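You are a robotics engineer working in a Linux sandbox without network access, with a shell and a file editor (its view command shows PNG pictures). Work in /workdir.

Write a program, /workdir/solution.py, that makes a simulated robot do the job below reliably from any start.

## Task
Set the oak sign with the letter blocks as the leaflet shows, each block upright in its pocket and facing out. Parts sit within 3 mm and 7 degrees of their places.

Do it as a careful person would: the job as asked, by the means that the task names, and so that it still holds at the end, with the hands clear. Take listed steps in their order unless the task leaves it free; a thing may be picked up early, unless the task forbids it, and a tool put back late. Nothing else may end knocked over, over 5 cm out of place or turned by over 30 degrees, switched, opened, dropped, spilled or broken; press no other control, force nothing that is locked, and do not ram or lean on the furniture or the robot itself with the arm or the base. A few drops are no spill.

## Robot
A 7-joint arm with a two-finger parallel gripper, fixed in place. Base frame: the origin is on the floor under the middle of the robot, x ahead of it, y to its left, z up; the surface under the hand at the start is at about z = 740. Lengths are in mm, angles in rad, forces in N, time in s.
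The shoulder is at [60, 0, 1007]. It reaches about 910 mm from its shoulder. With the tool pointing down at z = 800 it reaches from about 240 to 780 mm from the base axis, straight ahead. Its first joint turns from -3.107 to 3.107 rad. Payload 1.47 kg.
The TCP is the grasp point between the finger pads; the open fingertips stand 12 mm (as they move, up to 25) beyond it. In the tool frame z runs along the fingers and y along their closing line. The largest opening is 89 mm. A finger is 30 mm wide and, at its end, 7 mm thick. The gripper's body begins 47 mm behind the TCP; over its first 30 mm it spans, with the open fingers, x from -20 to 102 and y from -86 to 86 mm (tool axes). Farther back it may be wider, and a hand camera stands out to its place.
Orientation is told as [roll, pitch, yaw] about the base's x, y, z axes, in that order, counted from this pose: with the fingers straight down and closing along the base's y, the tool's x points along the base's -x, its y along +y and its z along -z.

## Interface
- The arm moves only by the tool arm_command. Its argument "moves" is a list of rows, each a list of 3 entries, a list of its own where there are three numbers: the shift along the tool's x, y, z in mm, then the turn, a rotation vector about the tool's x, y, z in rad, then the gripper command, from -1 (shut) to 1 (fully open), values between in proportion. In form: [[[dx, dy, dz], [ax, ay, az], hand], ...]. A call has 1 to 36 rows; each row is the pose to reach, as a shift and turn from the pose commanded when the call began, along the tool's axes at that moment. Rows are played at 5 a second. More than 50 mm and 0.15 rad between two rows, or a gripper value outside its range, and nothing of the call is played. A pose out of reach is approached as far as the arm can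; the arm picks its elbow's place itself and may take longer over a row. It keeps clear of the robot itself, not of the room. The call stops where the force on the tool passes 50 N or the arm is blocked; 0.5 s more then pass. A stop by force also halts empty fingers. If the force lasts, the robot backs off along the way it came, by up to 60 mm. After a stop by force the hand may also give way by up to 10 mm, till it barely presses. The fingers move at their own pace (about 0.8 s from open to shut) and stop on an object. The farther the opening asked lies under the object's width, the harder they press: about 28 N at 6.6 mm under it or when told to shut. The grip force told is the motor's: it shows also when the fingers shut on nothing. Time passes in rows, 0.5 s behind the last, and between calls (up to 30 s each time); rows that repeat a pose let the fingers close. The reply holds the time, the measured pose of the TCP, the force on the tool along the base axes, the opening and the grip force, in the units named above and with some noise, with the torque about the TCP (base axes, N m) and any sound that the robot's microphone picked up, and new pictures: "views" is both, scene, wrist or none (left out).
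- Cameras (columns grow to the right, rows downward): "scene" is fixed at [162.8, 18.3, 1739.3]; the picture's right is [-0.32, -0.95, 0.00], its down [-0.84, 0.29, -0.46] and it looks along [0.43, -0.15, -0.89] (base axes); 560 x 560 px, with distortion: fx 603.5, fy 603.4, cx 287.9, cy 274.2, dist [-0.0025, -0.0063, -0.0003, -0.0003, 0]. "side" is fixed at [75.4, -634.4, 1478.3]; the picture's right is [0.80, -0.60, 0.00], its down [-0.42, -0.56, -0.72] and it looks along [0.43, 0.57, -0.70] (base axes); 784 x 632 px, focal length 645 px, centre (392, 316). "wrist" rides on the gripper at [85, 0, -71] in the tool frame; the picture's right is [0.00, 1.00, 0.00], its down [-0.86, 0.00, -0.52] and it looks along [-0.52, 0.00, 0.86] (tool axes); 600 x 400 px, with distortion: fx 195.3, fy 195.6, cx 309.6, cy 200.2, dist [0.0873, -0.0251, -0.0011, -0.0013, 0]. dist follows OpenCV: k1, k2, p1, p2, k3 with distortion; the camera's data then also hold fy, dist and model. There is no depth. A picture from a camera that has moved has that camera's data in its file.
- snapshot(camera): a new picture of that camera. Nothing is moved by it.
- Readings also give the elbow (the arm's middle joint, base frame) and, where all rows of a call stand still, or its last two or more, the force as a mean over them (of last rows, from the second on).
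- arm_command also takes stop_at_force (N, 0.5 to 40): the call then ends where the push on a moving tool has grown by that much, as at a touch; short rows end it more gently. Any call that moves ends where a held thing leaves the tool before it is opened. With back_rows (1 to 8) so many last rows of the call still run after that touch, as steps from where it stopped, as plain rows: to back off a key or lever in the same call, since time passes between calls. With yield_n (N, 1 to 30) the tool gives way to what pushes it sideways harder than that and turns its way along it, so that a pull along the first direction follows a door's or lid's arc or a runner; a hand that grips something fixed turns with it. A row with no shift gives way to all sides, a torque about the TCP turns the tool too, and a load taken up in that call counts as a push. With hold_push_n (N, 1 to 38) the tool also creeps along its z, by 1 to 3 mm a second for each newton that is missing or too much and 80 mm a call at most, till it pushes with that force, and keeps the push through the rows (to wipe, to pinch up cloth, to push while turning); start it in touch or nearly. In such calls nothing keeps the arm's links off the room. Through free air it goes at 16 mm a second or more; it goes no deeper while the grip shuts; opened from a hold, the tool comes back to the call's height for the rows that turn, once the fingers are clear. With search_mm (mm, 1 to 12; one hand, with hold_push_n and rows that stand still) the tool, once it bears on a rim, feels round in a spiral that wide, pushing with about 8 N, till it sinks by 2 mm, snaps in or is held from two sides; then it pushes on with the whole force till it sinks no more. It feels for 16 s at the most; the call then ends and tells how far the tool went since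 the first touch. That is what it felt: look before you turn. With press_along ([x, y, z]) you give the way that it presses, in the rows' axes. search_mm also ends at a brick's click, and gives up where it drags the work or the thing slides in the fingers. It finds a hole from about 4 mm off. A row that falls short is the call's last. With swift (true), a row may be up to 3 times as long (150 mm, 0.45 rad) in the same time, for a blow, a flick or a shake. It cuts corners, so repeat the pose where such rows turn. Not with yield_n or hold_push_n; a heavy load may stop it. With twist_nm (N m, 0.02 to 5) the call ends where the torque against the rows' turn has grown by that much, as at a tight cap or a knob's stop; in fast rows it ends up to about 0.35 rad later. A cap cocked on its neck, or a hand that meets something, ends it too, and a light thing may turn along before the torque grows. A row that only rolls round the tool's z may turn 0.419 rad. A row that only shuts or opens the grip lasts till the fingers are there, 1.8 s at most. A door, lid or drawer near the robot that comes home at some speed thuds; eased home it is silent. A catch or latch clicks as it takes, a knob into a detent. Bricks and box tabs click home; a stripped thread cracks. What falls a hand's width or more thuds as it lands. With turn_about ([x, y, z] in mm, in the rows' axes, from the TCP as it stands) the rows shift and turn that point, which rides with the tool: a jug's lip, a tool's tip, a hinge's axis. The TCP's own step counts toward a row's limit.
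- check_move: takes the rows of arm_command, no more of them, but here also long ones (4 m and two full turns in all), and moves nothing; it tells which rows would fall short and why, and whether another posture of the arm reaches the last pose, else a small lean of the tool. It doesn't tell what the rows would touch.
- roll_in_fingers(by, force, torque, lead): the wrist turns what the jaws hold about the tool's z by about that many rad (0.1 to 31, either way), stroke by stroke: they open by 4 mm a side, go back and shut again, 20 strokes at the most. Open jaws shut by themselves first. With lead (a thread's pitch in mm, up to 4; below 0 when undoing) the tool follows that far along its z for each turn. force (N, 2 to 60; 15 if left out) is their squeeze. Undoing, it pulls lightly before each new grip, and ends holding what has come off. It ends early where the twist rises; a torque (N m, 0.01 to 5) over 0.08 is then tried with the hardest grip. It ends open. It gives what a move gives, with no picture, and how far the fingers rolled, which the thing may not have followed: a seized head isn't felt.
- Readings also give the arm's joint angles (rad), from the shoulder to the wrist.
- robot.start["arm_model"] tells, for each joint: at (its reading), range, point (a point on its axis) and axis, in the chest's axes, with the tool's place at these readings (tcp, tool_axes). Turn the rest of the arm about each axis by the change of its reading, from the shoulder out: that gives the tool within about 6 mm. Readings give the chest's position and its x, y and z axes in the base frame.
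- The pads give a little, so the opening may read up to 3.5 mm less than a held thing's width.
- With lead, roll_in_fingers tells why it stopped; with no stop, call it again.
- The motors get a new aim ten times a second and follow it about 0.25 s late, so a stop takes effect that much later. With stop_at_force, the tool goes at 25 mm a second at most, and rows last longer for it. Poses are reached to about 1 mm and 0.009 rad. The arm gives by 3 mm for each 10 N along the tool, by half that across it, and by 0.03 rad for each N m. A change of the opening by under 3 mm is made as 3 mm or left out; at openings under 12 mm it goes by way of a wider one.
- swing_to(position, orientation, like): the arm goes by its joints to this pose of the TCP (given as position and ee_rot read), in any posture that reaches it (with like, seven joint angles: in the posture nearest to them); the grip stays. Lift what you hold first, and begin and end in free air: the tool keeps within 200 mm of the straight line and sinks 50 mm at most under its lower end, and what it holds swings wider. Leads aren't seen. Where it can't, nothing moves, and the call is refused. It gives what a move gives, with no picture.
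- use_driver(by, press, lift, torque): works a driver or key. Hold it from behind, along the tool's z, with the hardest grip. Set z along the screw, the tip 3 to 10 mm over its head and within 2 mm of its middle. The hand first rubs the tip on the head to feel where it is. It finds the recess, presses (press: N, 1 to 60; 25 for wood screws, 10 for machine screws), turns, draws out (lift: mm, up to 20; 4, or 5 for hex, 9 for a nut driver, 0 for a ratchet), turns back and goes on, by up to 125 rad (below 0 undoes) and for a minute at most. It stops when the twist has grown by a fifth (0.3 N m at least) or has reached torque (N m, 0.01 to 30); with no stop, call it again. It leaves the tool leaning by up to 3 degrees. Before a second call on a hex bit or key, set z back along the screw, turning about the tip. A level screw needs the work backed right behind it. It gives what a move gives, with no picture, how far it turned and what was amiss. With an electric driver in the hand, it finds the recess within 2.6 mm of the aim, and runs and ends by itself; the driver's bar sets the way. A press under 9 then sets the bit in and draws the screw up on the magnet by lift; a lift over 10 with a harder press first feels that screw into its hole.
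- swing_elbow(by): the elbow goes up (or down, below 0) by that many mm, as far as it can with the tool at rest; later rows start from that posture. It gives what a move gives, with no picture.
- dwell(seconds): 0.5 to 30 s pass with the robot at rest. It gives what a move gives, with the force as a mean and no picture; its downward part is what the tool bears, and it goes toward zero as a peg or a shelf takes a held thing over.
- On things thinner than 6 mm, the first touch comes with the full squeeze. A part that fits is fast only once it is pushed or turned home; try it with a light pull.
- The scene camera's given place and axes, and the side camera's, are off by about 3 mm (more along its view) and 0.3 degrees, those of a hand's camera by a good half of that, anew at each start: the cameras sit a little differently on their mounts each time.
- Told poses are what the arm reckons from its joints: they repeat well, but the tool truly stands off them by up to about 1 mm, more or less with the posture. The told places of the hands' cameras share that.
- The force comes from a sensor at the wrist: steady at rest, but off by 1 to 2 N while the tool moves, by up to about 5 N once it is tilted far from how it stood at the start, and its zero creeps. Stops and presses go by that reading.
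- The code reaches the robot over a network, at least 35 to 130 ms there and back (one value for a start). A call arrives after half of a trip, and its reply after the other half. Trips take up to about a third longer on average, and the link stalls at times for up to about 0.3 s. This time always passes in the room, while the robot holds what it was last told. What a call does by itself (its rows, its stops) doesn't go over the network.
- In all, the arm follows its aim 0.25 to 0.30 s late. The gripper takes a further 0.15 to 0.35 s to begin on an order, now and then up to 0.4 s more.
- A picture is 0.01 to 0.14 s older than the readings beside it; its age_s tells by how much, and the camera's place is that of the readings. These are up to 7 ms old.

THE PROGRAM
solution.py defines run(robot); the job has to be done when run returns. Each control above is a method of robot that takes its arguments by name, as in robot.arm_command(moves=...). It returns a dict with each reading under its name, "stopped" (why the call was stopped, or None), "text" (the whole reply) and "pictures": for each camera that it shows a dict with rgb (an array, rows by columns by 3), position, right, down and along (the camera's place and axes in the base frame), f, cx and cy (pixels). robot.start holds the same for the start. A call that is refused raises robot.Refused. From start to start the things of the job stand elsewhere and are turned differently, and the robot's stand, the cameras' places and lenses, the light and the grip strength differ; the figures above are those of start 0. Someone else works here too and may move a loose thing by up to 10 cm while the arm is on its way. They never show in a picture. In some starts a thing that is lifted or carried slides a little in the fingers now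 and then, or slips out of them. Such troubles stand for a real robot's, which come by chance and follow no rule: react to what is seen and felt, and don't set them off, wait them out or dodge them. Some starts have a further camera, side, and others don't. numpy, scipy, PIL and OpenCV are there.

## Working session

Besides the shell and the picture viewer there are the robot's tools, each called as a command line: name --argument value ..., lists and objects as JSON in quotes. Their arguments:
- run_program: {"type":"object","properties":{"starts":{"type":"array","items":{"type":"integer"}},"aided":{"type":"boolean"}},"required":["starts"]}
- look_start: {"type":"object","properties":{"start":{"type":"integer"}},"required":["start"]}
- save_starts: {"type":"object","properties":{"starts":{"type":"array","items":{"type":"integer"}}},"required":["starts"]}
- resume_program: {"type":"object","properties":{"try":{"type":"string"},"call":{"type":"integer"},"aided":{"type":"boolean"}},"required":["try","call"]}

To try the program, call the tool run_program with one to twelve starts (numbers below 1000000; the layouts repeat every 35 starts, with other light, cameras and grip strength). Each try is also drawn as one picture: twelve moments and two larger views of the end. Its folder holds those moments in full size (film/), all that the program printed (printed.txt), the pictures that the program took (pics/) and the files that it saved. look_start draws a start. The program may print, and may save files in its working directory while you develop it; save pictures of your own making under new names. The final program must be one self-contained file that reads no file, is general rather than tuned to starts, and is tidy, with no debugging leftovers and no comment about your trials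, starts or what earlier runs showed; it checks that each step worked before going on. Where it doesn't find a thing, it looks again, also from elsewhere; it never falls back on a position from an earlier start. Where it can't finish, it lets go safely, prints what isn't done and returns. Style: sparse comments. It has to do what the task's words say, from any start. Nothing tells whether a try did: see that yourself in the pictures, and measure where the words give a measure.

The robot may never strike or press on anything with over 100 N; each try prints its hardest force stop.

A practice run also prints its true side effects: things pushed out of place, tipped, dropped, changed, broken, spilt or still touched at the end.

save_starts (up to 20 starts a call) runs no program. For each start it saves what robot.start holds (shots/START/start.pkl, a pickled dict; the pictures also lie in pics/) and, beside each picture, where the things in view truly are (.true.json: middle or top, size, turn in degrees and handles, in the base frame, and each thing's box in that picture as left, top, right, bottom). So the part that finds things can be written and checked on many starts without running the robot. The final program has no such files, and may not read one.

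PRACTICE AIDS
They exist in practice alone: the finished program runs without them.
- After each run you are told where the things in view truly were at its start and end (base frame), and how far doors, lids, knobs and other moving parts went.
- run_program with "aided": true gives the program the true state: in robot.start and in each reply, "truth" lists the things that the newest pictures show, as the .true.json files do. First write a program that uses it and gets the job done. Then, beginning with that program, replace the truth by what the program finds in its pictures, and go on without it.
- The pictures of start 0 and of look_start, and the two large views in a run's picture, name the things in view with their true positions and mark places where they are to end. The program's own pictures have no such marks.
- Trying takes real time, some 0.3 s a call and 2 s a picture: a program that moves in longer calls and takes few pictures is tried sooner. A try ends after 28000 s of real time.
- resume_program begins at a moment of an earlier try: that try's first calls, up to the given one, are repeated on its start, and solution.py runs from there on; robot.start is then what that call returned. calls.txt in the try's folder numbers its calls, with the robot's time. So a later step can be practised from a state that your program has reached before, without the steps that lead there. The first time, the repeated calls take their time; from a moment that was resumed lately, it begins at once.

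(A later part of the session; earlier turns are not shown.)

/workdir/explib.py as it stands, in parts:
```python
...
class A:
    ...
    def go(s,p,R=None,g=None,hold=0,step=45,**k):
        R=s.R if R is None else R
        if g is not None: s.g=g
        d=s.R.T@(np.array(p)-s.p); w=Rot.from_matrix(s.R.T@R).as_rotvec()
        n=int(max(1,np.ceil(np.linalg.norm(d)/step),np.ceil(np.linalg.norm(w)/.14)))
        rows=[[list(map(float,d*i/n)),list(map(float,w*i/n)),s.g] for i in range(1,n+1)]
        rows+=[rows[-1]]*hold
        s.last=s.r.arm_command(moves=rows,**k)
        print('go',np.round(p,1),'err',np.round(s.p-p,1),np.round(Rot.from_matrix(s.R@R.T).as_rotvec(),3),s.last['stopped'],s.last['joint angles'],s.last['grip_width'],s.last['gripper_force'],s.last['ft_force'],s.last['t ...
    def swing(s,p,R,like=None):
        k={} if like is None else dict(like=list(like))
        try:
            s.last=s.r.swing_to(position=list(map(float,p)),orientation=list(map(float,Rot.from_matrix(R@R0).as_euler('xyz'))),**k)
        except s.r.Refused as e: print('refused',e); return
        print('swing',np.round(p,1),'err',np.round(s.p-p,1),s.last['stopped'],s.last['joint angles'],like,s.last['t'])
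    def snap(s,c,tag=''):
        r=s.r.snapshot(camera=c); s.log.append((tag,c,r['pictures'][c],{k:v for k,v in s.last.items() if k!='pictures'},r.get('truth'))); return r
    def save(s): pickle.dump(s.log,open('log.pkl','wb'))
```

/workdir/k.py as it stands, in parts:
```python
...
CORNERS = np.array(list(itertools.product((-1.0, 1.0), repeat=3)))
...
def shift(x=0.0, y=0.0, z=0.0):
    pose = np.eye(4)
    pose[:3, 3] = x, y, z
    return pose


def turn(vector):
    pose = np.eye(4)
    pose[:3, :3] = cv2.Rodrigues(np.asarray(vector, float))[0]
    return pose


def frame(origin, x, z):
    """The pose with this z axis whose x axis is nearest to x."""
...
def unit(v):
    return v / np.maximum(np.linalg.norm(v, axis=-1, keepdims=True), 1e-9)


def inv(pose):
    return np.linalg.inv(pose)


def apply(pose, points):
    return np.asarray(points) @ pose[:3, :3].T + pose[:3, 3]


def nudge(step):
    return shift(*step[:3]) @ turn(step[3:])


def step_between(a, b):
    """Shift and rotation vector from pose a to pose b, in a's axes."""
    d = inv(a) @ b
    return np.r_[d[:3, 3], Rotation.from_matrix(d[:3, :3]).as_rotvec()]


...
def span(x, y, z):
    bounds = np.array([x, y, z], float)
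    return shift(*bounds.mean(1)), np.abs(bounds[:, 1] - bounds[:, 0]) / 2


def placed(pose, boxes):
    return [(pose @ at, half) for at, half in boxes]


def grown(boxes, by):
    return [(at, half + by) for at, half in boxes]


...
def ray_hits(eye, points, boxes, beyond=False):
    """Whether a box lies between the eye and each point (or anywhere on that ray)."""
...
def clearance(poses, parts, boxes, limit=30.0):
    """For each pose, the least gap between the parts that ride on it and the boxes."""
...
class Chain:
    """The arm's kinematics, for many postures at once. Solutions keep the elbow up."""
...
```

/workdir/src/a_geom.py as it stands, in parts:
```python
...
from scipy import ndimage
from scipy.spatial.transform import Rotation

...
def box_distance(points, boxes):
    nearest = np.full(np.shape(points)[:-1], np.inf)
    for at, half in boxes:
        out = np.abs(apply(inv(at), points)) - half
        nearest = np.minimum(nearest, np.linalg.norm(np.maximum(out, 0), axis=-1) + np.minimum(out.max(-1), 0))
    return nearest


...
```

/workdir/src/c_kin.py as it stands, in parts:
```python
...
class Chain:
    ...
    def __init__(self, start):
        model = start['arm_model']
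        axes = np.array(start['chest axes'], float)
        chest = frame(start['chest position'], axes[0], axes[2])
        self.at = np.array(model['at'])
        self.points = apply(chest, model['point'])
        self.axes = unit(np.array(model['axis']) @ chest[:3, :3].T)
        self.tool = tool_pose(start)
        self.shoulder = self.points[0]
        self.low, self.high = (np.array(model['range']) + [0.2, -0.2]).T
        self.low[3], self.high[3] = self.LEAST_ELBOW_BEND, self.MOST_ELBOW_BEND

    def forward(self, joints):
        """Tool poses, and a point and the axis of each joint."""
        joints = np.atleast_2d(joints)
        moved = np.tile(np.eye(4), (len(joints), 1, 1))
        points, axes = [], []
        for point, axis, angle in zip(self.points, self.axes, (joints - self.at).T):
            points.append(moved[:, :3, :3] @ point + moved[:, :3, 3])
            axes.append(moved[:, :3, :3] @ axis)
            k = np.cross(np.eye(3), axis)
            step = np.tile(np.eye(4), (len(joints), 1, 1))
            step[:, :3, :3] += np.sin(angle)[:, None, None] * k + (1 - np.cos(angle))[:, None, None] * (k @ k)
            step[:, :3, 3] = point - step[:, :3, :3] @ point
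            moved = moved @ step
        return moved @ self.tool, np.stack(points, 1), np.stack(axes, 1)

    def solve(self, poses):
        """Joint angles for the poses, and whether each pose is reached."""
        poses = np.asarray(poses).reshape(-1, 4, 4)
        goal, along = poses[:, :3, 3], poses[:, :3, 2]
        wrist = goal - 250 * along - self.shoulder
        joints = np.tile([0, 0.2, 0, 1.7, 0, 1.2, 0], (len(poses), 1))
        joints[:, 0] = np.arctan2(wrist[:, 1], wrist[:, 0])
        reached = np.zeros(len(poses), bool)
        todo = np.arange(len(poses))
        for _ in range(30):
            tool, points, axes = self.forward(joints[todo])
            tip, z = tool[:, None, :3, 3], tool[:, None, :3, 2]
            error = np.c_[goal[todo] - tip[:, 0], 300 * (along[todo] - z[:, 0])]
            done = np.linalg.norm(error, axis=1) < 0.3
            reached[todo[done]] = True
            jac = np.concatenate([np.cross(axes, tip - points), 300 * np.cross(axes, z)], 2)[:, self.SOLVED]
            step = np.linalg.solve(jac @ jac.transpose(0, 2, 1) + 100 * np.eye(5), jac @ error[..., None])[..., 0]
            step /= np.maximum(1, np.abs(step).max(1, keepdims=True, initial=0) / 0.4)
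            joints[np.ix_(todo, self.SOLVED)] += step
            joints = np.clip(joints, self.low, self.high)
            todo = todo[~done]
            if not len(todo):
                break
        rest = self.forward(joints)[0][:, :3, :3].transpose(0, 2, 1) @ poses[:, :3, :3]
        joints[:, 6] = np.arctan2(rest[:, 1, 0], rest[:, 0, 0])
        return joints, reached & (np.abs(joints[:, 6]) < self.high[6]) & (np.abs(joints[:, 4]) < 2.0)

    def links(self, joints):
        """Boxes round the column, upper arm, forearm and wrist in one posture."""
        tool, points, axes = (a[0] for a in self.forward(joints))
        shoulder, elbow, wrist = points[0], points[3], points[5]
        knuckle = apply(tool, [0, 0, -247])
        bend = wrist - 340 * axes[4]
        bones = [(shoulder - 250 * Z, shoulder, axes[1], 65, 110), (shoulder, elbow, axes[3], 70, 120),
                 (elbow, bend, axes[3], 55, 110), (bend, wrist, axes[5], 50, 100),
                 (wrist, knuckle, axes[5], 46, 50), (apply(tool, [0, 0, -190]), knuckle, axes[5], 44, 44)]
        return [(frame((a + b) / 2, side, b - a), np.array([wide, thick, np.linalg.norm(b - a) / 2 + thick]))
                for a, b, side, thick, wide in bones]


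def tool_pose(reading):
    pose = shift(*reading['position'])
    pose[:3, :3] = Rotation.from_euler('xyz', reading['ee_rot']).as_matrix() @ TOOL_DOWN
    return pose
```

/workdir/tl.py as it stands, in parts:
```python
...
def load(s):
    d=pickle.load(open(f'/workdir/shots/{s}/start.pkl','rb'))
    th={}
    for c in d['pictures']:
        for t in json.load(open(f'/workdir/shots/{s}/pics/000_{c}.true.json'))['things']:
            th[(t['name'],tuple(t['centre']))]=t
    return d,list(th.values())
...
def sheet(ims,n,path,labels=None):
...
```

View /workdir/v/a.png

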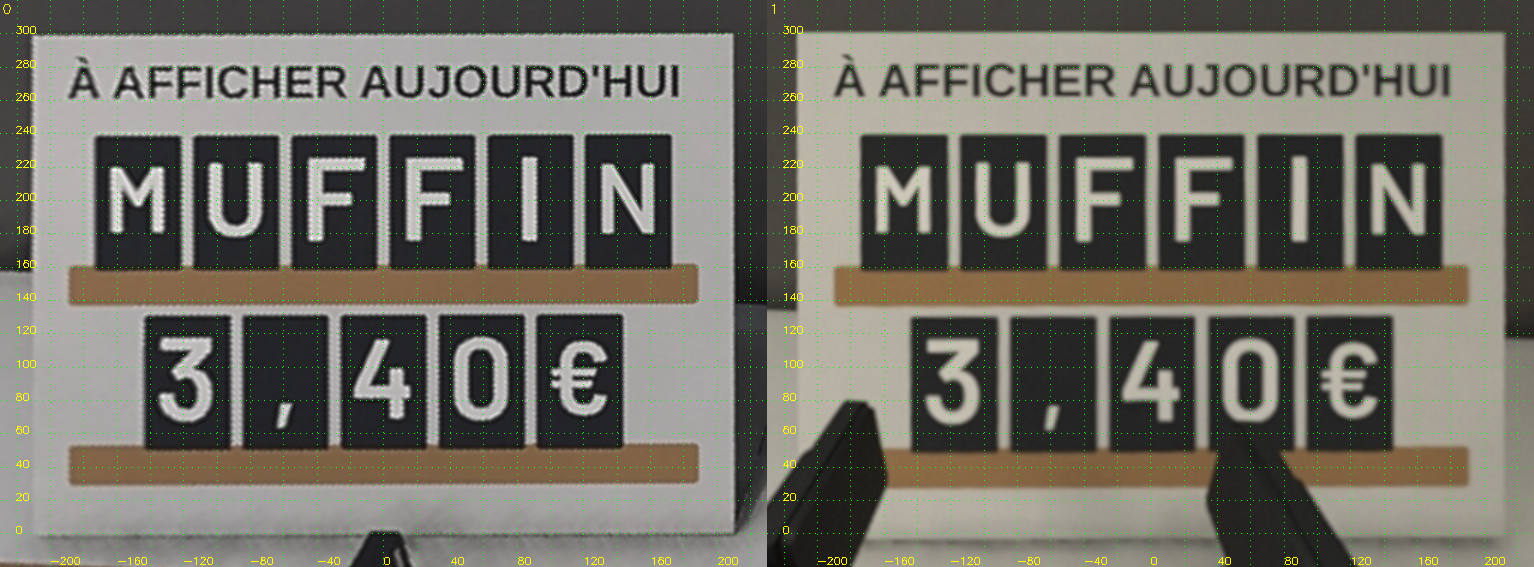

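View /workdir/v/b.png

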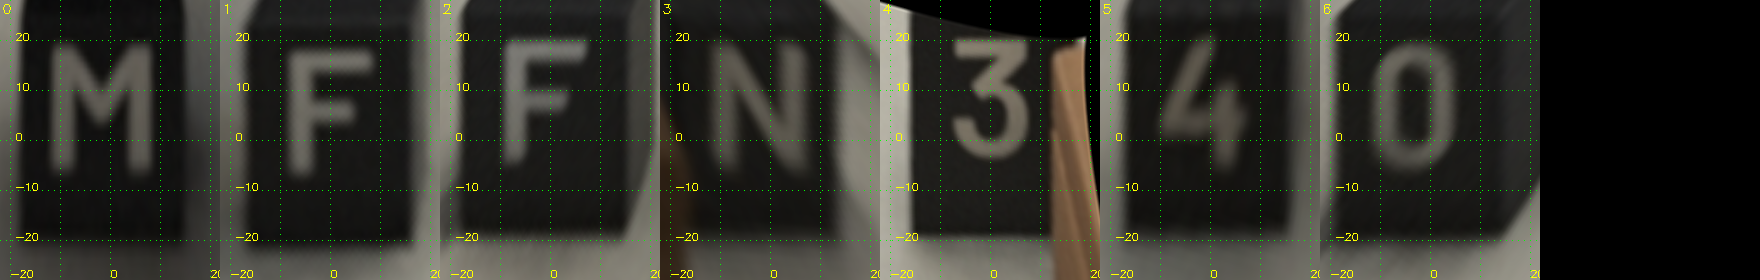

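```bash
cd /workdir; cat > src/b_model.py <<'E'
# ---------------------------------------------------------------- shapes

TABLE_Z = 740.0
BLOCK = np.array([17.0, 9.0, 23.0])
GLYPH_RISE = 5.0
ROWS = (5, 6)  # front row, back row

POCKET_HALF = (17.75, 9.75)
POCKET_DEPTH = 11.0
POCKETS = [shift(39.0 * (i - (n - 1) / 2), y, z)
           for n, y, z in zip(ROWS, (-34.5, 34.5), (31.0, 75.0)) for i in range(n)]
OAK = [span((-130, 130), (-51.5, 51.5), (5, 20)), span((-130, 130), (-51.5, -17.5), (5, 31)),
       span((-130, 130), (17.5, 51.5), (5, 75))]
PLATE = [span((-135, 135), (-57.5, 57.5), (0, 5))]

SHEET = shift(0, -96, 6) @ turn(-X * np.pi / 6)
BARS = [(SHEET @ shift(z=v), (189.0, 11.5)) for v in (40.5, 148.5)]
TILES = [(SHEET @ shift(58.8 * (i - (n - 1) / 2), 0, v), (26.0, 40.0))
         for n, v in zip(ROWS, (90.0, 199.0)) for i in range(n)]
LEAFLET = placed(SHEET, [span((-212, 212), (-2, 60), (-8, 302)), span((-212, 212), (0, 120), (-8, 230))]) \
    + [span((-212, 212), (0, 100), (0, 110))]
BEHIND_LEAFLET = [span((-1500, 1500), (125, 400), (0, 900))]

FULL_OPENING = 89.0
CAMERA_IN_TOOL = frame([85, 0, -71], Y, np.array([-0.518, 0, 0.856]))
HAND_BACK = [span((-39, 39), (-53, 53), (-190, -90)), span((-62, -30), (-18, 18), (-117, -75)),
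             span((70, 112), (-17, 17), (-100, -58)), span((30, 90), (-8, 8), (-130, -85))]


def fingertip(opening):
    """How far the fingertips stand beyond the TCP."""
    return np.sqrt(55 ** 2 - (opening / 2 - 9) ** 2) - 30


def hand_front(opening):
    """The fingers and the palm, which the wrist camera sees."""
    y, tip = opening / 2, fingertip(opening)
    finger = [span((-15, 15), (y, y + 7), (tip - 44, tip)),
              span((-15, 15), (y + 6, y + 14), (tip - 44, tip - 10)),
              span((-15, 15), (y + 2, y + 20), (tip - 72, tip - 39)),
              span((-12, 12), (y + 2, y + 32), (tip - 72, tip - 52)),
              span((-7, 7), (45, 56 + 0.345 * opening), (-88, -37 - 0.2 * max(opening - 26, 0)))]
    return finger + placed(turn(Z * np.pi), finger) + [span((-24, 24), (-52, 52), (-90, -46))]


def hand(opening):
    return hand_front(opening) + HAND_BACK


def seat(index):
    """Where a block sits in the sign."""
    return POCKETS[index] @ shift(z=BLOCK[2] - POCKET_DEPTH)


E
python3 - <<'E'
s=open('/workdir/src/c_kin.py').read()
i=s.index('    def links(self'); j=s.index('def tool_pose')
s=s[:i]+'''    def clearance(self, joints, boxes):
        """For each posture, the least gap between the boxes and the forearm or wrist."""
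        moved = self.forward(joints)[1]
        return np.min([clearance(moved[:, joint], parts, boxes) for joint, parts in self.links.items()], 0)


'''+s[j:]
i=s.index('    def forward'); j=s.index('    def solve')
s=s[:i].rstrip()+'''
        forearm = frame(self.points[5], self.axes[5], self.axes[4])
        wrist = frame(self.points[5], self.tool[:3, 3] - self.points[5], self.axes[6])
        self.links = {4: placed(forearm, [span((-100, 100), (-42, 42), (-170, 42)), span((-55, 55), (-50, 50), (-380, -170))]),
                      5: placed(wrist, [span((-42, 116), (-44, 44), (-42, 42)), span((20, 116), (-40, 40), (0, 70))])}

    def forward(self, joints):
        """The tool's poses, and how each link has moved since the start."""
        moved = [np.eye(4)]
        for point, axis, angle in zip(self.points, self.axes, (np.atleast_2d(joints) - self.at).T):
            k = np.cross(np.eye(3), axis)
            step = np.tile(np.eye(4), (len(angle), 1, 1))
            step[:, :3, :3] += np.sin(angle)[:, None, None] * k + (1 - np.cos(angle))[:, None, None] * (k @ k)
            step[:, :3, 3] = point - step[:, :3, :3] @ point
            moved.append(moved[-1] @ step)
        return moved[-1] @ self.tool, np.stack(moved[1:], 1)

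'''+s[j:]
s=s.replace('''            tool, points, axes = self.forward(joints[todo])
''','''            tool, moved = self.forward(joints[todo])
            axes = np.einsum('nkij,kj->nki', moved[..., :3, :3], self.axes)
            points = np.einsum('nkij,kj->nki', moved[..., :3, :3], self.points) + moved[..., :3, 3]
''')
open('/workdir/src/c_kin.py','w').write(s)
E
cat > src/d_see.py <<'E'
# ---------------------------------------------------------------- pictures

class View:
    """A wrist picture, with the boxes of the hand that stand in it."""

    def __init__(self, picture, hand_boxes, mount):
        self.told = frame(picture['position'], np.array(picture['right']), np.array(picture['along']))
        self.pose = self.told @ mount
        self.hand = hand_boxes
        self.focal = np.array([picture['f'], picture.get('fy', picture['f'])])
        self.centre = np.array([picture['cx'], picture['cy']])
        self.distortion = picture.get('dist', np.zeros(5))
        rgb = cv2.GaussianBlur(np.asarray(picture['rgb'], np.float32), (0, 0), 0.6)
        bright = rgb.min(2) >= np.percentile(rgb.min(2), 75)
        self.rgb = rgb / np.maximum(np.median(rgb[bright], 0), 1)
        self.grey = self.rgb.mean(2)
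        self.blueness = self.rgb[..., 2] - self.rgb[..., 0]
        self.oak = -self.blueness > 0.3 * self.grey + 0.02
        ground = cv2.morphologyEx(np.where(self.oak, 0.8, self.grey), cv2.MORPH_CLOSE, np.ones((91, 91), np.uint8))
        dark = ((self.grey < 0.55 * ground) & ~self.oak).astype(np.uint8)
        self.dark = cv2.morphologyEx(dark, cv2.MORPH_CLOSE, cv2.getStructuringElement(cv2.MORPH_ELLIPSE, (7, 7)))

    @property
    def eye(self):
        return self.pose[:3, 3]

    def project(self, points, pose=None):
        pose = self.pose if pose is None else pose
        q = (np.asarray(points) - pose[:3, 3]) @ pose[:3, :3]
        depth = np.maximum(q[..., 2], 1e-3)
        x, y = q[..., 0] / depth, q[..., 1] / depth
        k1, k2, p1, p2, k3 = self.distortion
        r2 = np.minimum(x * x + y * y, 3.5)
        gain = 1 + r2 * (k1 + r2 * (k2 + r2 * k3))
        x, y = np.clip(x, -3, 3), np.clip(y, -3, 3)
        u = x * gain + 2 * p1 * x * y + p2 * (r2 + 2 * x * x)
        v = y * gain + 2 * p2 * x * y + p1 * (r2 + 2 * y * y)
        return np.stack([u, v], -1) * self.focal + self.centre

    def sees(self, points, boxes=(), margin=2.0):
        pixels = self.project(points)
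        seen = ((pixels > 4) & (pixels < np.array(self.grey.shape[::-1]) - 5)).all(-1)
        seen[seen] = ~ray_hits(self.eye, points[seen], grown(self.hand, margin) + list(boxes))
        return seen

    def covered(self, boxes):
        """The pixels on which the boxes fall."""
        mask = np.zeros(self.grey.shape, np.uint8)
        for at, half in boxes:
            counts = np.ceil(half / 25).astype(int)
            for cell in np.ndindex(*counts):
                corners = apply(at, (2 * np.array(cell) + 1 + CORNERS) * half / counts - half)
                if ((corners - self.eye) @ self.pose[:3, 2] > 1).all():
                    cv2.fillConvexPoly(mask, cv2.convexHull(np.rint(self.project(corners)).astype(np.int32)), 1)
        return mask > 0

    def at(self, image, points):
        return sample(image, self.project(points))

    def sharpness(self, plane):
        """Pixels per mm on the x-z plane of a pose, in the worst direction; 0 from behind."""
        if (self.eye - plane[:3, 3]) @ plane[:3, 1] > 0:
            return 0.0
        pixels = self.project(apply(plane, [0 * X, X, Z]))
        return np.linalg.svd(pixels[1:] - pixels[0], compute_uv=False)[1]


def sample(image, pixels):
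    return ndimage.map_coordinates(image.astype(np.float32), np.moveaxis(pixels[..., ::-1], -1, 0), order=1)


def raster(plane, half, step):
    """Points on the x-z plane of a pose, laid out like a picture of it."""
    x, z = np.meshgrid(np.arange(-half[0], half[0] + 1e-3, step), np.arange(half[1], -half[1] - 1e-3, -step))
    return apply(plane, np.stack([x, 0 * x, z], -1))


# ---------------------------------------------------------------- fitting shapes to edges
# An edge sample is three rows: its point, the way the edge runs, and the way the picture's value rises.

def edge(pose, middle, axis, half, rising, spacing):
    n = max(2, int(2 * half / spacing))
    points = middle + np.outer(np.linspace(2 - half, half - 2, n), axis)
    rotation = pose[:3, :3]
    return np.stack(np.broadcast_arrays(apply(pose, points), rotation @ axis, rotation @ rising), 1)


def silhouette(box, eye, spacing):
    at, half = box
    local, axes = apply(inv(at), eye), np.eye(3)
    found = [np.zeros((0, 3, 3))]
    for (i, j, k), a, b in itertools.product(((0, 1, 2), (1, 2, 0), (2, 0, 1)), (-1, 1), (-1, 1)):
        if (a * local[i] > half[i]) != (b * local[j] > half[j]):
            out = a * axes[i] + b * axes[j]
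            found.append(edge(at, out * half, axes[k], half[k], out, spacing))
    return np.concatenate(found)


def border(pose, half, axes, spacing):
    return np.concatenate([edge(pose, side * half[i] * axes[i], axes[1 - i], half[1 - i], side * axes[i], spacing)
                           for i in (0, 1) for side in (-1, 1)])


def block_edges(solid, dark):
    """A block's outline, save where it is hidden or has something dark behind it."""
    def edges(view, pose):
        e = silhouette((pose, BLOCK), view.eye, 3.0)
        shown = view.sees(e[:, 0], solid) & ~ray_hits(view.eye, e[:, 0], grown(dark, 3) + grown(view.hand, 1.5), True)
        return [(e[shown], view.grey, 0.025, True)]
    return edges


def sign_edges(others):
    others = grown(others, 2.5)

    def edges(view, pose):
        oak = grown(placed(pose, OAK), -0.5)
        rims = np.concatenate([border(pose @ pocket, POCKET_HALF, (X, Y), 4.0) for pocket in POCKETS])
        outer = np.concatenate([silhouette(box, view.eye, 6.0) for box in placed(pose, OAK)])
        free = view.sees(outer[:, 0], others) & ~ray_hits(view.eye, outer[:, 0], oak, True)
        return [(rims[view.sees(rims[:, 0], others + oak)], view.grey, 0.012, False),
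                (outer[free], view.blueness, 0.012, False)]
    return edges


def leaflet_edges(view, pose):
    e = np.concatenate([border(pose @ at, half, (X, Z), 12.0) for at, half in TILES])
    return [(e[view.sees(e[:, 0])], view.grey, 0.03, False)]


def find_edges(view, samples, image, least_slope, skip_print, reach):
    """The steepest rise within reach pixels across each sample: its pixel, normal and whether there is one."""
    points, runs, rises = samples.transpose(1, 0, 2)
    pixels = view.project(points)
    normals = unit((view.project(points + 0.1 * runs) - pixels)[:, ::-1] * [1, -1])
    normals *= np.sign(((view.project(points + 0.1 * rises) - pixels) * normals).sum(1))[:, None]
    steps = np.arange(-reach - 2, reach + 2.1, 0.5)
    profile = sample(image, pixels[:, None] + steps[:, None] * normals[:, None])
    if skip_print:
        profile = np.minimum.accumulate(profile[:, ::-1], 1)[:, ::-1]
    slope = 2 * ndimage.gaussian_filter1d(profile, 1.4, axis=1, order=1, mode='nearest')
    peak = slope[:, 4:-4].argmax(1) + 4
    before, top, after = (slope[np.arange(len(peak)), peak + k] for k in (-1, 0, 1))
    offset = steps[peak] + 0.25 * (after - before) / np.maximum(2 * top - before - after, 1e-6)
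    return pixels + offset[:, None] * normals, normals, (top > least_slope) & (top >= np.maximum(before, after))


ON_TABLE = (15, 15, 0.7, 0, 0, 0.5)
ANY_WAY = (15, 15, 15, 0.5, 0.5, 0.5)
MOUNT_PLAY = (2, 2, 2, 0.004, 0.004, 0.004)


class Fit:
    """Moves a shape, and if asked the camera on its mount, until its edges lie on those in the views.

    play holds the expected errors along and about the given axes (else the base's).
    support is the share of the visible edge samples that the pictures bear out.
    """

    def __init__(self, views, pose, edges, play, reaches, axes=None, mount=None, tolerance=1.0):
        pivot = shift(*pose[:3, 3])
        if axes is not None:
            pivot[:3, :3] = axes[:3, :3]
        rest = inv(pivot) @ pose
        scale = np.r_[play, MOUNT_PLAY if mount is not None else ()]

        def state(x):
            x = x * scale
            return pivot @ nudge(x[:6]) @ rest, None if mount is None else mount @ nudge(x[6:])

        def misses(x):
            at, camera = state(x)
            return np.concatenate([np.zeros(0)] + [
                ((view.project(apply(at, points), None if camera is None else view.told @ camera) - pixels) * normals).sum(1)
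                for view, points, pixels, normals in matches])

        x = np.zeros(len(scale))
        self.pose, self.mount = state(x)
        for reach in reaches:
            matches, self.samples = [], 0
            for view in views:
                for samples, *search in edges(view, self.pose):
                    if len(samples):
                        pixels, normals, ok = find_edges(view, samples, *search, reach)
                        matches.append((view, apply(inv(self.pose), samples[ok, 0]), pixels[ok], normals[ok]))
                        self.samples += len(samples)
            miss = misses(x)
            jac = np.column_stack([(misses(x + 1e-3 * e) - miss) * 1e3 for e in np.eye(len(x))])
            step = np.zeros(len(x))
            for _ in range(8):
                weighted = jac.T / (1 + ((miss + jac @ step) / (0.25 * reach)) ** 2)
                step = -np.linalg.solve(weighted @ jac + np.eye(len(x)), weighted @ miss + x)
            x = x + step
            self.pose, self.mount = state(x)
            if mount is not None:
                for view in views:
                    view.pose = view.told @ self.mount
        self.misses = misses(x)
        self.support = (np.abs(self.misses) < tolerance).sum() / max(self.samples, 1)


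E
cat src/[a-d]_*.py > k.py; cat > t1.py <<'E'
import k
from k import *
from tl import load,pickle,sheet
import time
K=pickle.load(open('runs/004_start0/log.pkl','rb'))
d,th=load(0)
blocks=[(shift(*t['centre'])@turn(Z*np.radians(t['yaw'])),BLOCK) for t in th[1:]]
V=[View(l[2],placed(tool_pose(l[3]),hand_front(l[3]['grip_width'])),np.eye(4)) for l in K if l[0]=='base']
S=shift(593,-76,740)@turn(Z*np.radians(-89))
t=time.time()
f=Fit(V,S,sign_edges(blocks),(15,15,3,0,0,.5),(8,5,3,2,2),mount=np.eye(4))
print(time.time()-t,f.support,f.samples,step_between(S,f.pose).round(3),step_between(np.eye(4),f.mount).round(4),np.median(abs(f.misses)))
# geometry
names='pitch hx hy yf yr zf zr L W yi z0'.split()
g0=np.array([39,17.75,9.75,-34.5,34.5,31,75,130,51.5,17.5,5])
def geo(g,pose,eye):
    pitch,hx,hy,yf,yr,zf,zr,L,W,yi,z0=g
    P=[shift(pitch*(i-(n-1)/2),y,z) for n,y,z in zip(ROWS,(yf,yr),(zf,zr)) for i in range(n)]
    O=[span((-L,L),(-W,W),(z0,20)),span((-L,L),(-W,-yi),(z0,zf)),span((-L,L),(yi,W),(z0,zr))]
    return np.concatenate([border(pose@p,(hx,hy),(X,Y),4.2) for p in P]), np.concatenate([silhouette(b,eye,6.1) for b in placed(pose,O)])
def edge2(pose, middle, axis, half, rising, spacing):
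    points = middle + np.outer(np.linspace(2 - half, half - 2, 6 if half<45 else 30), axis)
    rotation = pose[:3, :3]
    return np.stack(np.broadcast_arrays(apply(pose, points), rotation @ axis, rotation @ rising), 1)
k.edge=edge2
M=[]
oak=grown(placed(f.pose,OAK),-.5)
for v in V:
    r,o=geo(g0,f.pose,v.eye)
    J=[[(a-b)[:,0]*100 for a,b in zip(geo(g0+.01*e,f.pose,v.eye),(r,o))] for e in np.eye(len(g0))]
    for i,(e,im) in enumerate(((r,v.grey),(o,v.blueness))):
        px,n,ok=find_edges(v,e,im,.012,False,3)
        ok&=v.sees(e[:,0],grown(blocks,3)+oak)
        if i: ok&=~ray_hits(v.eye,e[:,0],oak,True)
        M.append((v,e[ok,0],np.array([j[i][ok] for j in J]),px[ok],n[ok]))
from scipy.optimize import least_squares
def res(x):
    D=f.pose@nudge(np.r_[x[:3],0,0,x[3]])@inv(f.pose)
    return np.concatenate([((v.project(apply(D,p+np.tensordot(x[10:],J,1)),v.pose@nudge(x[4:10]))-px)*n).sum(1) for v,p,J,px,n in M]+[[x[16]*100]])
r=least_squares(res,np.zeros(10+len(g0)),loss='soft_l1',f_scale=.3,x_scale='jac')
print(r.x[:10].round(3),dict(zip(names,(g0+r.x[10:]).round(2).tolist())),np.median(abs(r.fun)))
E
python3 t1.py
```

```text
0.6046621799468994 0.7845399480819152 3467 [-0.844  0.469 -0.404  0.     0.     0.   ] [-1.1491e+00 -2.2720e-01  3.0264e+00  1.5000e-03 -2.1000e-03  4.0000e-04] 0.458348766212211
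[-6.200e-02  3.400e-01 -7.180e-01  1.000e-03 -2.460e-01 -1.579e+00
  1.020e-01 -8.000e-03  1.000e-03 -0.000e+00] {'pitch': 38.99, 'hx': 17.54, 'hy': 9.68, 'yf': -35.25, 'yr': 34.79, 'zf': 31.23, 'zr': 75.0, 'L': 129.65, 'W': 52.2, 'yi': 17.86, 'z0': 7.47} 0.27609488224340356
```

```bash
cd /workdir; python3 - <<'E'
s=open('src/b_model.py').read()
s=s.replace('(17.75, 9.75)','(17.6, 9.7)').replace('(-34.5, 34.5)','(-35.0, 35.0)')
i=s.index('OAK =');j=s.index('SHEET =')
s=s[:i]+'''OAK = [span((-130, 130), y, (6, top)) for y, top in (((-52, 52), 20), ((-52, -18), 31), ((18, 52), 75))]
PLATE = [span((-135, 135), (-57.5, 57.5), (0, 6))]

'''+s[j:]
open('src/b_model.py','w').write(s)
s=open('src/d_see.py').read()
s=s.replace("picture['cy']])","picture['cy']]) - 0.5")
open('src/d_see.py','w').write(s)
E
cat > src/e_find.py <<'E'
# ---------------------------------------------------------------- finding things

CELL = 5.0
GROUND = np.stack(np.meshgrid(np.arange(-100, 1100, CELL), np.arange(-1000, 1000, CELL), 0.0, indexing='ij'), -1)[:, :, 0]
RESTING = [np.eye(4), turn(Y * np.pi / 2), turn(X * np.pi / 2)]  # on its foot, on a side, flat
FLIPS = [np.eye(4), turn(Y * np.pi), turn(Z * np.pi), turn(X * np.pi)]


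def half_height(pose):
    return np.abs(pose[2, :3]) @ BLOCK


def oak_map(views, z):
    """At one height: near 1 where all views see oak, -1 where one sees something else."""
    points = GROUND + z * Z
    yes, no = np.zeros((2,) + points.shape[:2], np.float32)
    for view in views:
        seen, oak = view.at(~view.covered(view.hand), points) > 0.9, view.at(view.oak, points) > 0.3
        yes += seen & oak
        no += seen & ~oak & (view.at(view.dark, points) < 0.1)
    return np.clip((yes - 2 * no) / (yes + no + 0.5), -1, 1)


def match_footprint(layers, z):
    """The upright pose at which rectangles (x, y, half x, half y, weight) best agree with their maps."""
    r = np.arange(-42, 43) * CELL
    offsets = np.stack(np.meshgrid(r, r, 0.0, indexing='ij'), -1)[:, :, 0]
    best, best_pose = -np.inf, None
    for yaw in np.radians(np.arange(0, 360, 3)):
        local = apply(turn(-Z * yaw), offsets)
        score = 0
        for image, rectangles in layers:
            kernel = sum(weight * (np.abs(local[..., 0] - x) < hx) * (np.abs(local[..., 1] - y) < hy)
                         for x, y, hx, hy, weight in rectangles)
            score = score + cv2.filter2D(image, -1, kernel.astype(np.float32), borderType=cv2.BORDER_CONSTANT)
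        cell = np.unravel_index(score.argmax(), score.shape)
        if score[cell] > best:
            best, best_pose = score[cell], shift(*GROUND[cell] + z * Z) @ turn(Z * yaw)
    return best_pose


def find_sign(views, table, others):
    rough = match_footprint([(oak_map(views, table + 18) + 1, [(0, 0, 130, 52, 2), (0, 0, 150, 72, -1)]),
                             (oak_map(views, table + 70) + 1, [(0, 35, 130, 17, 2), (0, 35, 150, 37, -1)])], table)
    fits = [Fit(views, rough @ flip, sign_edges(others), (15, 15, 2, 0, 0, 0.2), (8, 5, 3, 2, 2), tolerance=1.3)
            for flip in FLIPS[::2]]
    best = max(fits, key=lambda fit: fit.support)
    return best.pose if best.support > 0.5 and best.samples > 150 else None


def find_leaflet(views, table):
    rough = match_footprint([(np.maximum(oak_map(views, table + at[2, 3]), 0),
                              [(0, at[1, 3], half[0], 10, 2), (0, at[1, 3], half[0] + 20, 22, -1)])
                             for at, half in BARS], table)
    fit = Fit(views, rough, leaflet_edges, (15, 15, 3, 0, 0, 0.2), (8, 5, 3, 2), tolerance=1.5)
    return fit.pose if fit.support > 0.55 and fit.samples > 100 else None


def find_bare_table(views, table, sign):
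    """Ground cells that have the table's colour in all views, well away from its edge."""
    points = GROUND + table * Z
    colours = np.full((len(views),) + points.shape, np.nan, np.float32)
    for colour, view in zip(colours, views):
        seen = view.at(~view.covered(grown(view.hand, 3)), points) > 0.9
        colour[seen] = np.stack([view.at(view.rgb[..., i], points[seen]) for i in range(3)], -1)
        colour[view.at(ndimage.binary_dilation(view.oak | (view.dark > 0), iterations=3), points) > 0] = np.nan
    grey = colours.mean(-1)
    tint = colours / np.maximum(grey[..., None], 0.01)
    usual = np.nanmedian(tint[:, box_distance(points, placed(sign, PLATE)) < 70].reshape(-1, 3), 0)
    like = (np.abs(tint - usual).max(-1) < 0.03) & (grey > 0.5)
    bare = like.sum(0) > 0.7 * np.isfinite(grey).sum(0)
    return ndimage.distance_transform_edt(ndimage.binary_fill_holes(ndimage.binary_opening(bare, iterations=2))) * CELL > 70


def dark_space(views, table, solid, dark):
    """Points that are dark in every view of them, and that no known thing accounts for."""
    reach = np.hypot(GROUND[..., 0], GROUND[..., 1])
    points = (GROUND[(reach > 220) & (reach < 1020)][:, None] + np.outer(table + np.arange(6, 140, CELL), Z)).reshape(-1, 3)
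    votes = np.zeros(len(points))
    for view in views:
        hidden = view.covered(grown(view.hand, 2))
        light = ~ndimage.binary_dilation(view.dark) & ~hidden
        new = (view.dark > 0) & ~hidden & ~view.covered(grown(dark, 3))
        value = view.at(new.astype(np.float32) - light, points)
        ruled_out = value < -0.5
        doubt = ruled_out & (view.at(view.covered(solid), points) > 0)
        ruled_out[doubt] = ~ray_hits(view.eye, points[doubt], solid)
        points, votes = points[~ruled_out], (votes + (value > 0.5))[~ruled_out]
    points = points[votes >= 2]
    points = points[box_distance(points, solid + dark) > 2]
    votes = sum(view.sees(points, solid) & (view.at(view.dark, points) > 0.5) for view in views)
    return points[votes >= 2]


def darkness(views, pose, solid):
    """The share of a block's outline, from just inside, that is dark, less that from just outside."""
    inside, outside = [[0.0]], [[0.0]]
    for view in views:
        for shares, margin in ((inside, -2.5), (outside, 4.0)):
            points = silhouette((pose, BLOCK + margin), view.eye, 6.0)[:, 0]
            shares.append(view.at(view.dark, points[view.sees(points, solid)]))
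    return np.concatenate(inside).mean(), np.concatenate(outside).mean()


def fit_block(views, centre, table, solid, dark):
    """The best pose of a block near a point, resting on the table if that fits."""
    near = [box for box in solid if box_distance(centre, [box]) < 200]
    edges = block_edges(near, [box for box in dark if box_distance(centre, [box]) < 200])
    views = sorted((v for v in views if v.sees(centre + 8 * CORNERS, near).any()),
                   key=lambda v: np.linalg.norm(v.eye - centre))[:5]

    def best_of(guesses, play, count):
        guesses = sorted(guesses, key=lambda pose: -np.subtract(*darkness(views, pose, near)))
        fits = [Fit(views, pose, edges, play, (7, 4, 3, 2, 2)) for pose in guesses[:count]]
        rated = [(fit.support * darkness(views, fit.pose, near)[0] * min(fit.samples / 30, 1), fit.pose) for fit in fits
                 if clearance([fit.pose], [(np.eye(4), BLOCK)], [span((-2e3, 2e3), (-2e3, 2e3), (0, table))])[0] > -4]
        return max(rated, key=lambda pair: pair[0], default=(0.0, None))

    def resting(rest):
        return [shift(*centre[:2], table + half_height(rest)) @ turn(Z * yaw) @ rest for yaw in np.arange(6) * np.pi / 6]

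    best = best_of(resting(RESTING[0]), ON_TABLE, 2)
    if best[0] < 0.8:
        best = max([best] + [best_of(resting(rest), ON_TABLE, 4) for rest in RESTING], key=lambda pair: pair[0])
    if best[0] < 0.75:
        turns = Rotation.random(60, random_state=0).as_rotvec()
        askew = best_of([shift(*centre) @ turn(vector) for vector in turns], ANY_WAY, 12)
        if askew[0] > best[0] + 0.1:
            best = askew
    return best


def find_blocks(views, table, solid, dark, around=None):
    """Poses of the blocks that stand in the views besides the known things."""
    points, found = dark_space(views, table, solid, dark), []
    if around is not None:
        points = points[np.linalg.norm(points - around, axis=1) < 70]
    for _ in range(30):
        if len(points) < 25:
            break
        tree = cKDTree(points)
        crowd = tree.query_ball_point(points, 22, return_length=True)
        if crowd.max() < 25:
            break
        centre = points[tree.query_ball_point(points[crowd.argmax()], 27)].mean(0)
        others = [(pose, BLOCK) for pose in found]
        rating, pose = fit_block(views, centre, table, solid + others, dark + others)
        if rating > 0.5 and clearance([pose], [(np.eye(4), BLOCK)], dark + others)[0] > -4:
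            found.append(pose)
            points = points[box_distance(points, [(pose, BLOCK)]) > 4]
            known = grown([(at, BLOCK) for at in found], 3)
            points = points[sum(view.sees(points, solid) & ~ray_hits(view.eye, points, known, True) for view in views) >= 1]
            points = points[np.linalg.norm(points - centre, axis=1) > 8]
        else:
            points = points[np.linalg.norm(points - centre, axis=1) > 27]
    return found


# ---------------------------------------------------------------- reading glyphs

def read_tiles(view, leaflet):
    """The glyph of each leaflet tile, at several sizes that it may have on a block."""
    glyphs = []
    for at, half in TILES:
        sizes = []
        for scale in (1.65, 1.8, 1.95, 2.1):
            local = raster(np.eye(4), (16 * scale, 32 * scale), 0.5 * scale)
            ink = view.at(view.grey, apply(leaflet @ at, local))
            inside = (np.abs(local[..., 0]) < half[0] - 4) & (np.abs(local[..., 2]) < half[1] - 5)
            sizes.append(cv2.GaussianBlur(np.maximum(ink - np.percentile(ink[inside], 25), 0) * inside, (0, 0), 1.5))
        glyphs.append(sizes)
    return glyphs


def face_of(pose):
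    return pose @ shift(y=-BLOCK[1])


def read_face(view, pose, glyphs):
    """How well a block's front matches each glyph, upright and upside down; None if it is blank."""
    patch = cv2.GaussianBlur(view.at(view.grey, raster(face_of(pose), (13.5, 19.5), 0.5)), (0, 0), 1.2)
    inner = patch[4:-4, 4:-4]
    ground = np.percentile(inner, 30)
    if inner.max() < 1.5 * ground + 0.04:
        return None
    top = int(2 * (32 - 19.5 + GLYPH_RISE))
    return np.array([[max(cv2.matchTemplate(size[top - 6:top + 85], seen, cv2.TM_CCOEFF_NORMED).max() for size in sizes)
                      for sizes in glyphs] for seen in (patch, patch[::-1, ::-1].copy())])


E
sed -i 's/^from scipy.spatial.transform/from scipy.spatial import cKDTree\nfrom scipy.spatial.transform/' src/a_geom.py
cat src/[a-e]_*.py > k.py
cat k.py explib.py > solution.py; cat >> solution.py <<'E'
def run(robot):
    import builtins; global print; print=lambda *a:None
    a=A(robot); c=Chain(robot.start)
    p=robot.start['pictures']['scene']; aim=p['position']+p['along']*(740-p['position'][2])/p['along'][2]
    az=np.arctan2(aim[1],aim[0]-60)
    a.go(a.p,g=-.65)
    def sw(T):
        q,ok=c.solve(T); a.swing(T[:3,3],T[:3,:3],[float(x) for x in q[0].round(3)])
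    for d,r,z,t in ((-.85,500,1040,.7),(-.35,580,1080,1.0),(0,430,1040,.5),(.35,580,1080,1.0),(.85,500,1040,.7)):
        T=shift(60,0,0)@turn(Z*(az+d))@shift(r,0,z)@turn(-Y*t)@turn(X*np.pi)
        sw(T); a.snap('wrist','survey')
    a.save()
E
```

```text
(no output)
```

run_program --starts '[43,81,133,169]'

```text
start 43: the program ran to its end; ended at 12 s after 11 calls; force stops 0; side effects: none; picture: runs/006_start43/film.png
truly, at the start (base frame, mm): oak sign base middle [558.0, -44.0, 777.0], turned 177.0 degrees; letter block middle [399.0, -266.0, 763.0], turned 63.0 degrees; letter block middle [694.0, 76.0, 763.0], turned 57.0 degrees; letter block middle [617.0, 60.0, 763.0], turned -148.0 degrees; letter block middle [525.0, -462.0, 763.0], turned -76.0 degrees; letter block middle [435.0, 277.0, 763.0], turned 117.0 degrees; letter block middle [645.0, -370.0, 763.0], turned 32.0 degrees; letter block middle [722.0, 310.0, 763.0], turned 75.0 degrees; letter block middle [789.0, -367.0, 763.0], turned 116.0 degrees; letter block middle [617.0, 340.0, 763.0], turned 87.0 degrees; letter block middle [565.0, -182.0, 763.0], turned 54.0 degrees; letter block middle [781.0, -417.0, 763.0], turned 162.0 degrees
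truly, at the end (base frame, mm): oak sign base middle [558.0, -44.0, 777.0], turned 177.0 degrees; letter block middle [399.0, -266.0, 763.0], turned 63.0 degrees; letter block middle [694.0, 76.0, 763.0], turned 57.0 degrees; letter block middle [617.0, 60.0, 763.0], turned -148.0 degrees; letter block middle [525.0, -462.0, 763.0], turned -76.0 degrees; letter block middle [435.0, 277.0, 763.0], turned 117.0 degrees; letter block middle [645.0, -370.0, 763.0], turned 32.0 degrees; letter block middle [722.0, 310.0, 763.0], turned 75.0 degrees; letter block middle [789.0, -367.0, 763.0], turned 116.0 degrees; letter block middle [617.0, 340.0, 763.0], turned 87.0 degrees; letter block middle [565.0, -182.0, 763.0], turned 54.0 degrees; letter block middle [781.0, -417.0, 763.0], turned 162.0 degrees

start 81: the program ran to its end; ended at 13 s after 11 calls; force stops 0; side effects: none; picture: runs/006_start81/film.png
truly, at the start (base frame, mm): oak sign base middle [426.0, 167.0, 777.0], turned -167.0 degrees; letter block middle [603.0, -96.0, 763.0], turned -87.0 degrees; letter block middle [579.0, 363.0, 763.0], turned -47.0 degrees; letter block middle [539.0, 463.0, 763.0], turned -80.0 degrees; letter block middle [587.0, -47.0, 763.0], turned -153.0 degrees; letter block middle [523.0, 579.0, 763.0], turned 52.0 degrees; letter block middle [670.0, -155.0, 763.0], turned -127.0 degrees; letter block middle [684.0, 443.0, 763.0], turned 125.0 degrees; letter block middle [454.0, -232.0, 763.0], turned 69.0 degrees; letter block middle [532.0, -29.0, 763.0], turned -60.0 degrees; letter block middle [476.0, -106.0, 763.0], turned 155.0 degrees; letter block middle [810.0, -118.0, 763.0], turned -21.0 degrees; leaflet middle [786.0,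 157.0, 873.0], turned -104.0 degrees
truly, at the end (base frame, mm): oak sign base middle [426.0, 167.0, 777.0], turned -167.0 degrees; letter block middle [603.0, -96.0, 763.0], turned -87.0 degrees; letter block middle [579.0, 363.0, 763.0], turned -47.0 degrees; letter block middle [539.0, 463.0, 763.0], turned -80.0 degrees; letter block middle [587.0, -47.0, 763.0], turned -153.0 degrees; letter block middle [523.0, 579.0, 763.0], turned 52.0 degrees; letter block middle [670.0, -155.0, 763.0], turned -127.0 degrees; letter block middle [684.0, 443.0, 763.0], turned 125.0 degrees; letter block middle [454.0, -232.0, 763.0], turned 69.0 degrees; letter block middle [532.0, -29.0, 763.0], turned -60.0 degrees; letter block middle [476.0, -106.0, 763.0], turned 155.0 degrees; letter block middle [810.0, -118.0, 763.0], turned -21.0 degrees

start 133: the program ran to its end; ended at 13 s after 11 calls; force stops 0; side effects: none; picture: runs/006_start133/film.png
truly, at the start (base frame, mm): oak sign base middle [675.0, 48.0, 777.0], turned -81.0 degrees; letter block middle [710.0, -170.0, 763.0], turned -171.0 degrees; letter block middle [455.0, 254.0, 763.0], turned 129.0 degrees; letter block middle [563.0, 79.0, 763.0], turned -94.0 degrees; letter block middle [534.0, -67.0, 763.0], turned 111.0 degrees; letter block middle [627.0, 330.0, 763.0], turned -176.0 degrees; letter block middle [682.0, -289.0, 763.0], turned 135.0 degrees; letter block middle [730.0, 233.0, 763.0], turned -49.0 degrees; letter block middle [657.0, -227.0, 763.0], turned -48.0 degrees; letter block middle [651.0, 226.0, 763.0], turned -77.0 degrees; letter block middle [733.0, -323.0, 763.0], turned -102.0 degrees; letter block middle [830.0, -397.0, 763.0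], turned 77.0 degrees
truly, at the end (base frame, mm): oak sign base middle [675.0, 48.0, 777.0], turned -81.0 degrees; letter block middle [710.0, -170.0, 763.0], turned -171.0 degrees; letter block middle [455.0, 254.0, 763.0], turned 129.0 degrees; letter block middle [563.0, 79.0, 763.0], turned -94.0 degrees; letter block middle [534.0, -67.0, 763.0], turned 111.0 degrees; letter block middle [627.0, 330.0, 763.0], turned -176.0 degrees; letter block middle [682.0, -289.0, 763.0], turned 135.0 degrees; letter block middle [730.0, 233.0, 763.0], turned -49.0 degrees; letter block middle [657.0, -227.0, 763.0], turned -48.0 degrees; letter block middle [651.0, 226.0, 763.0], turned -77.0 degrees; letter block middle [733.0, -323.0, 763.0], turned -102.0 degrees; letter block middle [830.0, -397.0, 763.0], turned 77.0 degrees

start 169: the program ran to its end; ended at 14 s after 11 calls; force stops 0; side effects: none; picture: runs/006_start169/film.png
truly, at the start (base frame, mm): oak sign base middle [594.0, -18.0, 777.0], turned 176.0 degrees; letter block middle [759.0, -152.0, 763.0], turned 35.0 degrees; letter block middle [732.0, 157.0, 763.0], turned 127.0 degrees; letter block middle [560.0, 319.0, 763.0], turned 6.0 degrees; letter block middle [631.0, -183.0, 763.0], turned -97.0 degrees; letter block middle [759.0, 232.0, 763.0], turned 33.0 degrees; letter block middle [544.0, -389.0, 763.0], turned 24.0 degrees; letter block middle [472.0, 157.0, 763.0], turned 80.0 degrees; letter block middle [771.0, -103.0, 763.0], turned -27.0 degrees; letter block middle [633.0, 157.0, 763.0], turned 125.0 degrees; letter block middle [829.0, -234.0, 763.0], turned 96.0 degrees; letter block middle [698.0, -334.0, 763.0], turned -19.0 degrees
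truly, at the end (base frame, mm): oak sign base middle [594.0, -18.0, 777.0], turned 176.0 degrees; letter block middle [759.0, -152.0, 763.0], turned 35.0 degrees; letter block middle [732.0, 157.0, 763.0], turned 127.0 degrees; letter block middle [560.0, 319.0, 763.0], turned 6.0 degrees; letter block middle [631.0, -183.0, 763.0], turned -97.0 degrees; letter block middle [759.0, 232.0, 763.0], turned 33.0 degrees; letter block middle [544.0, -389.0, 763.0], turned 24.0 degrees; letter block middle [472.0, 157.0, 763.0], turned 80.0 degrees; letter block middle [771.0, -103.0, 763.0], turned -27.0 degrees; letter block middle [633.0, 157.0, 763.0], turned 125.0 degrees; letter block middle [829.0, -234.0, 763.0], turned 96.0 degrees; letter block middle [698.0, -334.0, 763.0], turned -19.0 degrees
```

```bash
cd /workdir; cat > t2.py <<'E'
from k import *
from tl import load,pickle,sheet
import time,sys
ims=[]
for s in (43,81,133,169):
    K=pickle.load(open(f'runs/006_start{s}/log.pkl','rb'))
    d,th=load(s%35)
    t=time.time()
    V=[View(l[2],placed(tool_pose(l[3]),hand_front(l[3]['grip_width'])),np.eye(4)) for l in K]
    S=find_sign(V,740,[]); t1=time.time()
    Lf=find_leaflet(V,740); t2=time.time()
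    T=lambda t:shift(*t['centre'])@turn(Z*np.radians(t['yaw']))
    f=Fit(V,S,sign_edges([]),(15,15,1,0,0,.5),(3,2,2),mount=np.eye(4)); S=f.pose
    print(s,step_between(T(th[0]),S).round(2),f.support,step_between(np.eye(4),f.mount).round(3),Lf[:3,3].round(),np.degrees(np.arctan2(Lf[1,0],Lf[0,0])))
    solid=placed(S,OAK)+placed(Lf,LEAFLET+BEHIND_LEAFLET); dark=placed(S,PLATE)+placed(Lf,LEAFLET)
    B=find_blocks(V,S[2,3],solid,dark); t3=time.time()
    bare=find_bare_table(V,740,S)
    print(len(B),t1-t,t2-t1,t3-t2,time.time()-t3)
    for b in B:
        t=min(th,key=lambda t:np.linalg.norm(t['centre']-b[:3,3]))
        print((b[:3,3]-t['centre']).round(1),round((np.degrees(np.arctan2(b[1,0],b[0,0]))-t['yaw']+90)%180-90,1),round(b[2,2],2),end=';')
    print()
    for i in (1,2):
        im=K[i][2]['rgb'].copy(); v=V[i]
        for m,c in ((v.dark>0,(0,255,0)),(v.oak,(255,0,0)),(v.covered(v.hand),(0,0,255))):
            im[m^ndimage.binary_erosion(m)]=c
        ims.append(im)
    im=np.dstack([bare*255,oak_map(V,758)*127+127,0*bare]).astype(np.uint8)
    P=dark_space(V,740,solid,dark); ij=((P[:,:2]-GROUND[0,0,:2])/CELL).round().astype(int); im[ij[:,0],ij[:,1]]=255
    ims.append(cv2.resize(im[::-1,::-1],None,fx=1.5,fy=1.5))
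sheet(ims[:9],3,'v/a.png')
E
python3 t2.py
```

```text
43 [  0.3    1.44 -35.99   0.     0.    -0.  ] 0.9980119284294234 [ 3.510e-01 -2.527e+00  2.024e+00 -3.000e-03 -1.000e-03 -1.000e-03] [ 858. -106.  744.] -89.18586941340658
11 3.518141508102417 2.9595987796783447 20.334033012390137 0.3555936813354492
[ 0.1 -1.7  0.6] -3.8 1.0;[ 0.2 -1.7  0.4] -1.9 1.0;[ 0.9 -2.1  0.4] 0.0 1.0;[ 0.7 -1.4  0.3] 4.2 1.0;[ 0.4 -0.6  0.8] 1.0 1.0;[ 0.4 -0.7  0.8] 0.4 1.0;[-0.1 -1.   0.9] 2.2 1.0;[ 0.9 -1.4  0.7] -1.1 1.0;[ 0.3 -0.7  0.6] -1.7 1.0;[251.6 -95.1  -3.7] -54.7 -0.13;[ 0.3 -0.5  0.8] -2.5 1.0;
81 [ -1.55   2.09 -34.91   0.     0.    -0.  ] 0.9882121807465619 [ 6.640e-01 -2.551e+00  5.370e-01 -2.000e-03 -2.000e-03  2.000e-03] [786. 154. 744.] -103.8131004311628
10 3.094373941421509 2.660607099533081 10.093804359436035 0.34555888175964355
[ 3.3 -1.   1.8] -1.2 1.0;[ 2.5 -1.9  1.8] -0.1 1.0;[ 2.5 -1.4  2. ] 0.4 1.0;[4.1 0.5 1.9] 2.7 1.0;[ 1.3 -2.8  1.4] -1.6 1.0;[ 0.9 -1.5  1.5] 0.5 1.0;[ 2.2 -1.   1.5] -3.4 1.0;[ 1.6 -3.4  2.1] -3.4 1.0;[ 3.3 -0.3  2. ] -1.6 1.0;[ 1.4 -3.2  1.5] 2.4 1.0;
133 [  0.21   2.22 -38.93   0.     0.    -0.  ] 0.9919504643962849 [-1.17  -2.153 -0.171  0.003 -0.    -0.004] [929. -17. 738.] -87.20738503130248
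11 3.362039804458618 2.6641881465911865 10.407041788101196 0.3456597328186035
[ 0.9 -1.4 -2.3] 4.1 1.0;[ 1.3 -1.1 -2.3] 2.1 1.0;[ 0.5 -0.  -1.7] -2.2 1.0;[ 1.  -0.2 -2.2] 2.2 1.0;[ 1.2 -0.6 -2.4] 2.4 1.0;[ 0.6 -1.  -2.5] -2.6 1.0;[ 1.   0.8 -1.9] -3.0 1.0;[ 0.6 -1.5 -2.2] -2.4 1.0;[ 1.1 -0.1 -1.8] -1.1 1.0;[ 1.1  0.1 -2.2] -2.2 1.0;[ 0.1  0.6 -1.9] -2.1 1.0;Traceback (most recent call last):
  File "/workdir/t2.py", line 14, in <module>
    print(s,step_between(T(th[0]),S).round(2),f.support,step_between(np.eye(4),f.mount).round(3),Lf[:3,3].round(),np.degrees(np.arctan2(Lf[1,0],Lf[0,0])))
                                                                                                 ~~^^^^^^
TypeError: 'NoneType' object is not subscriptable
```

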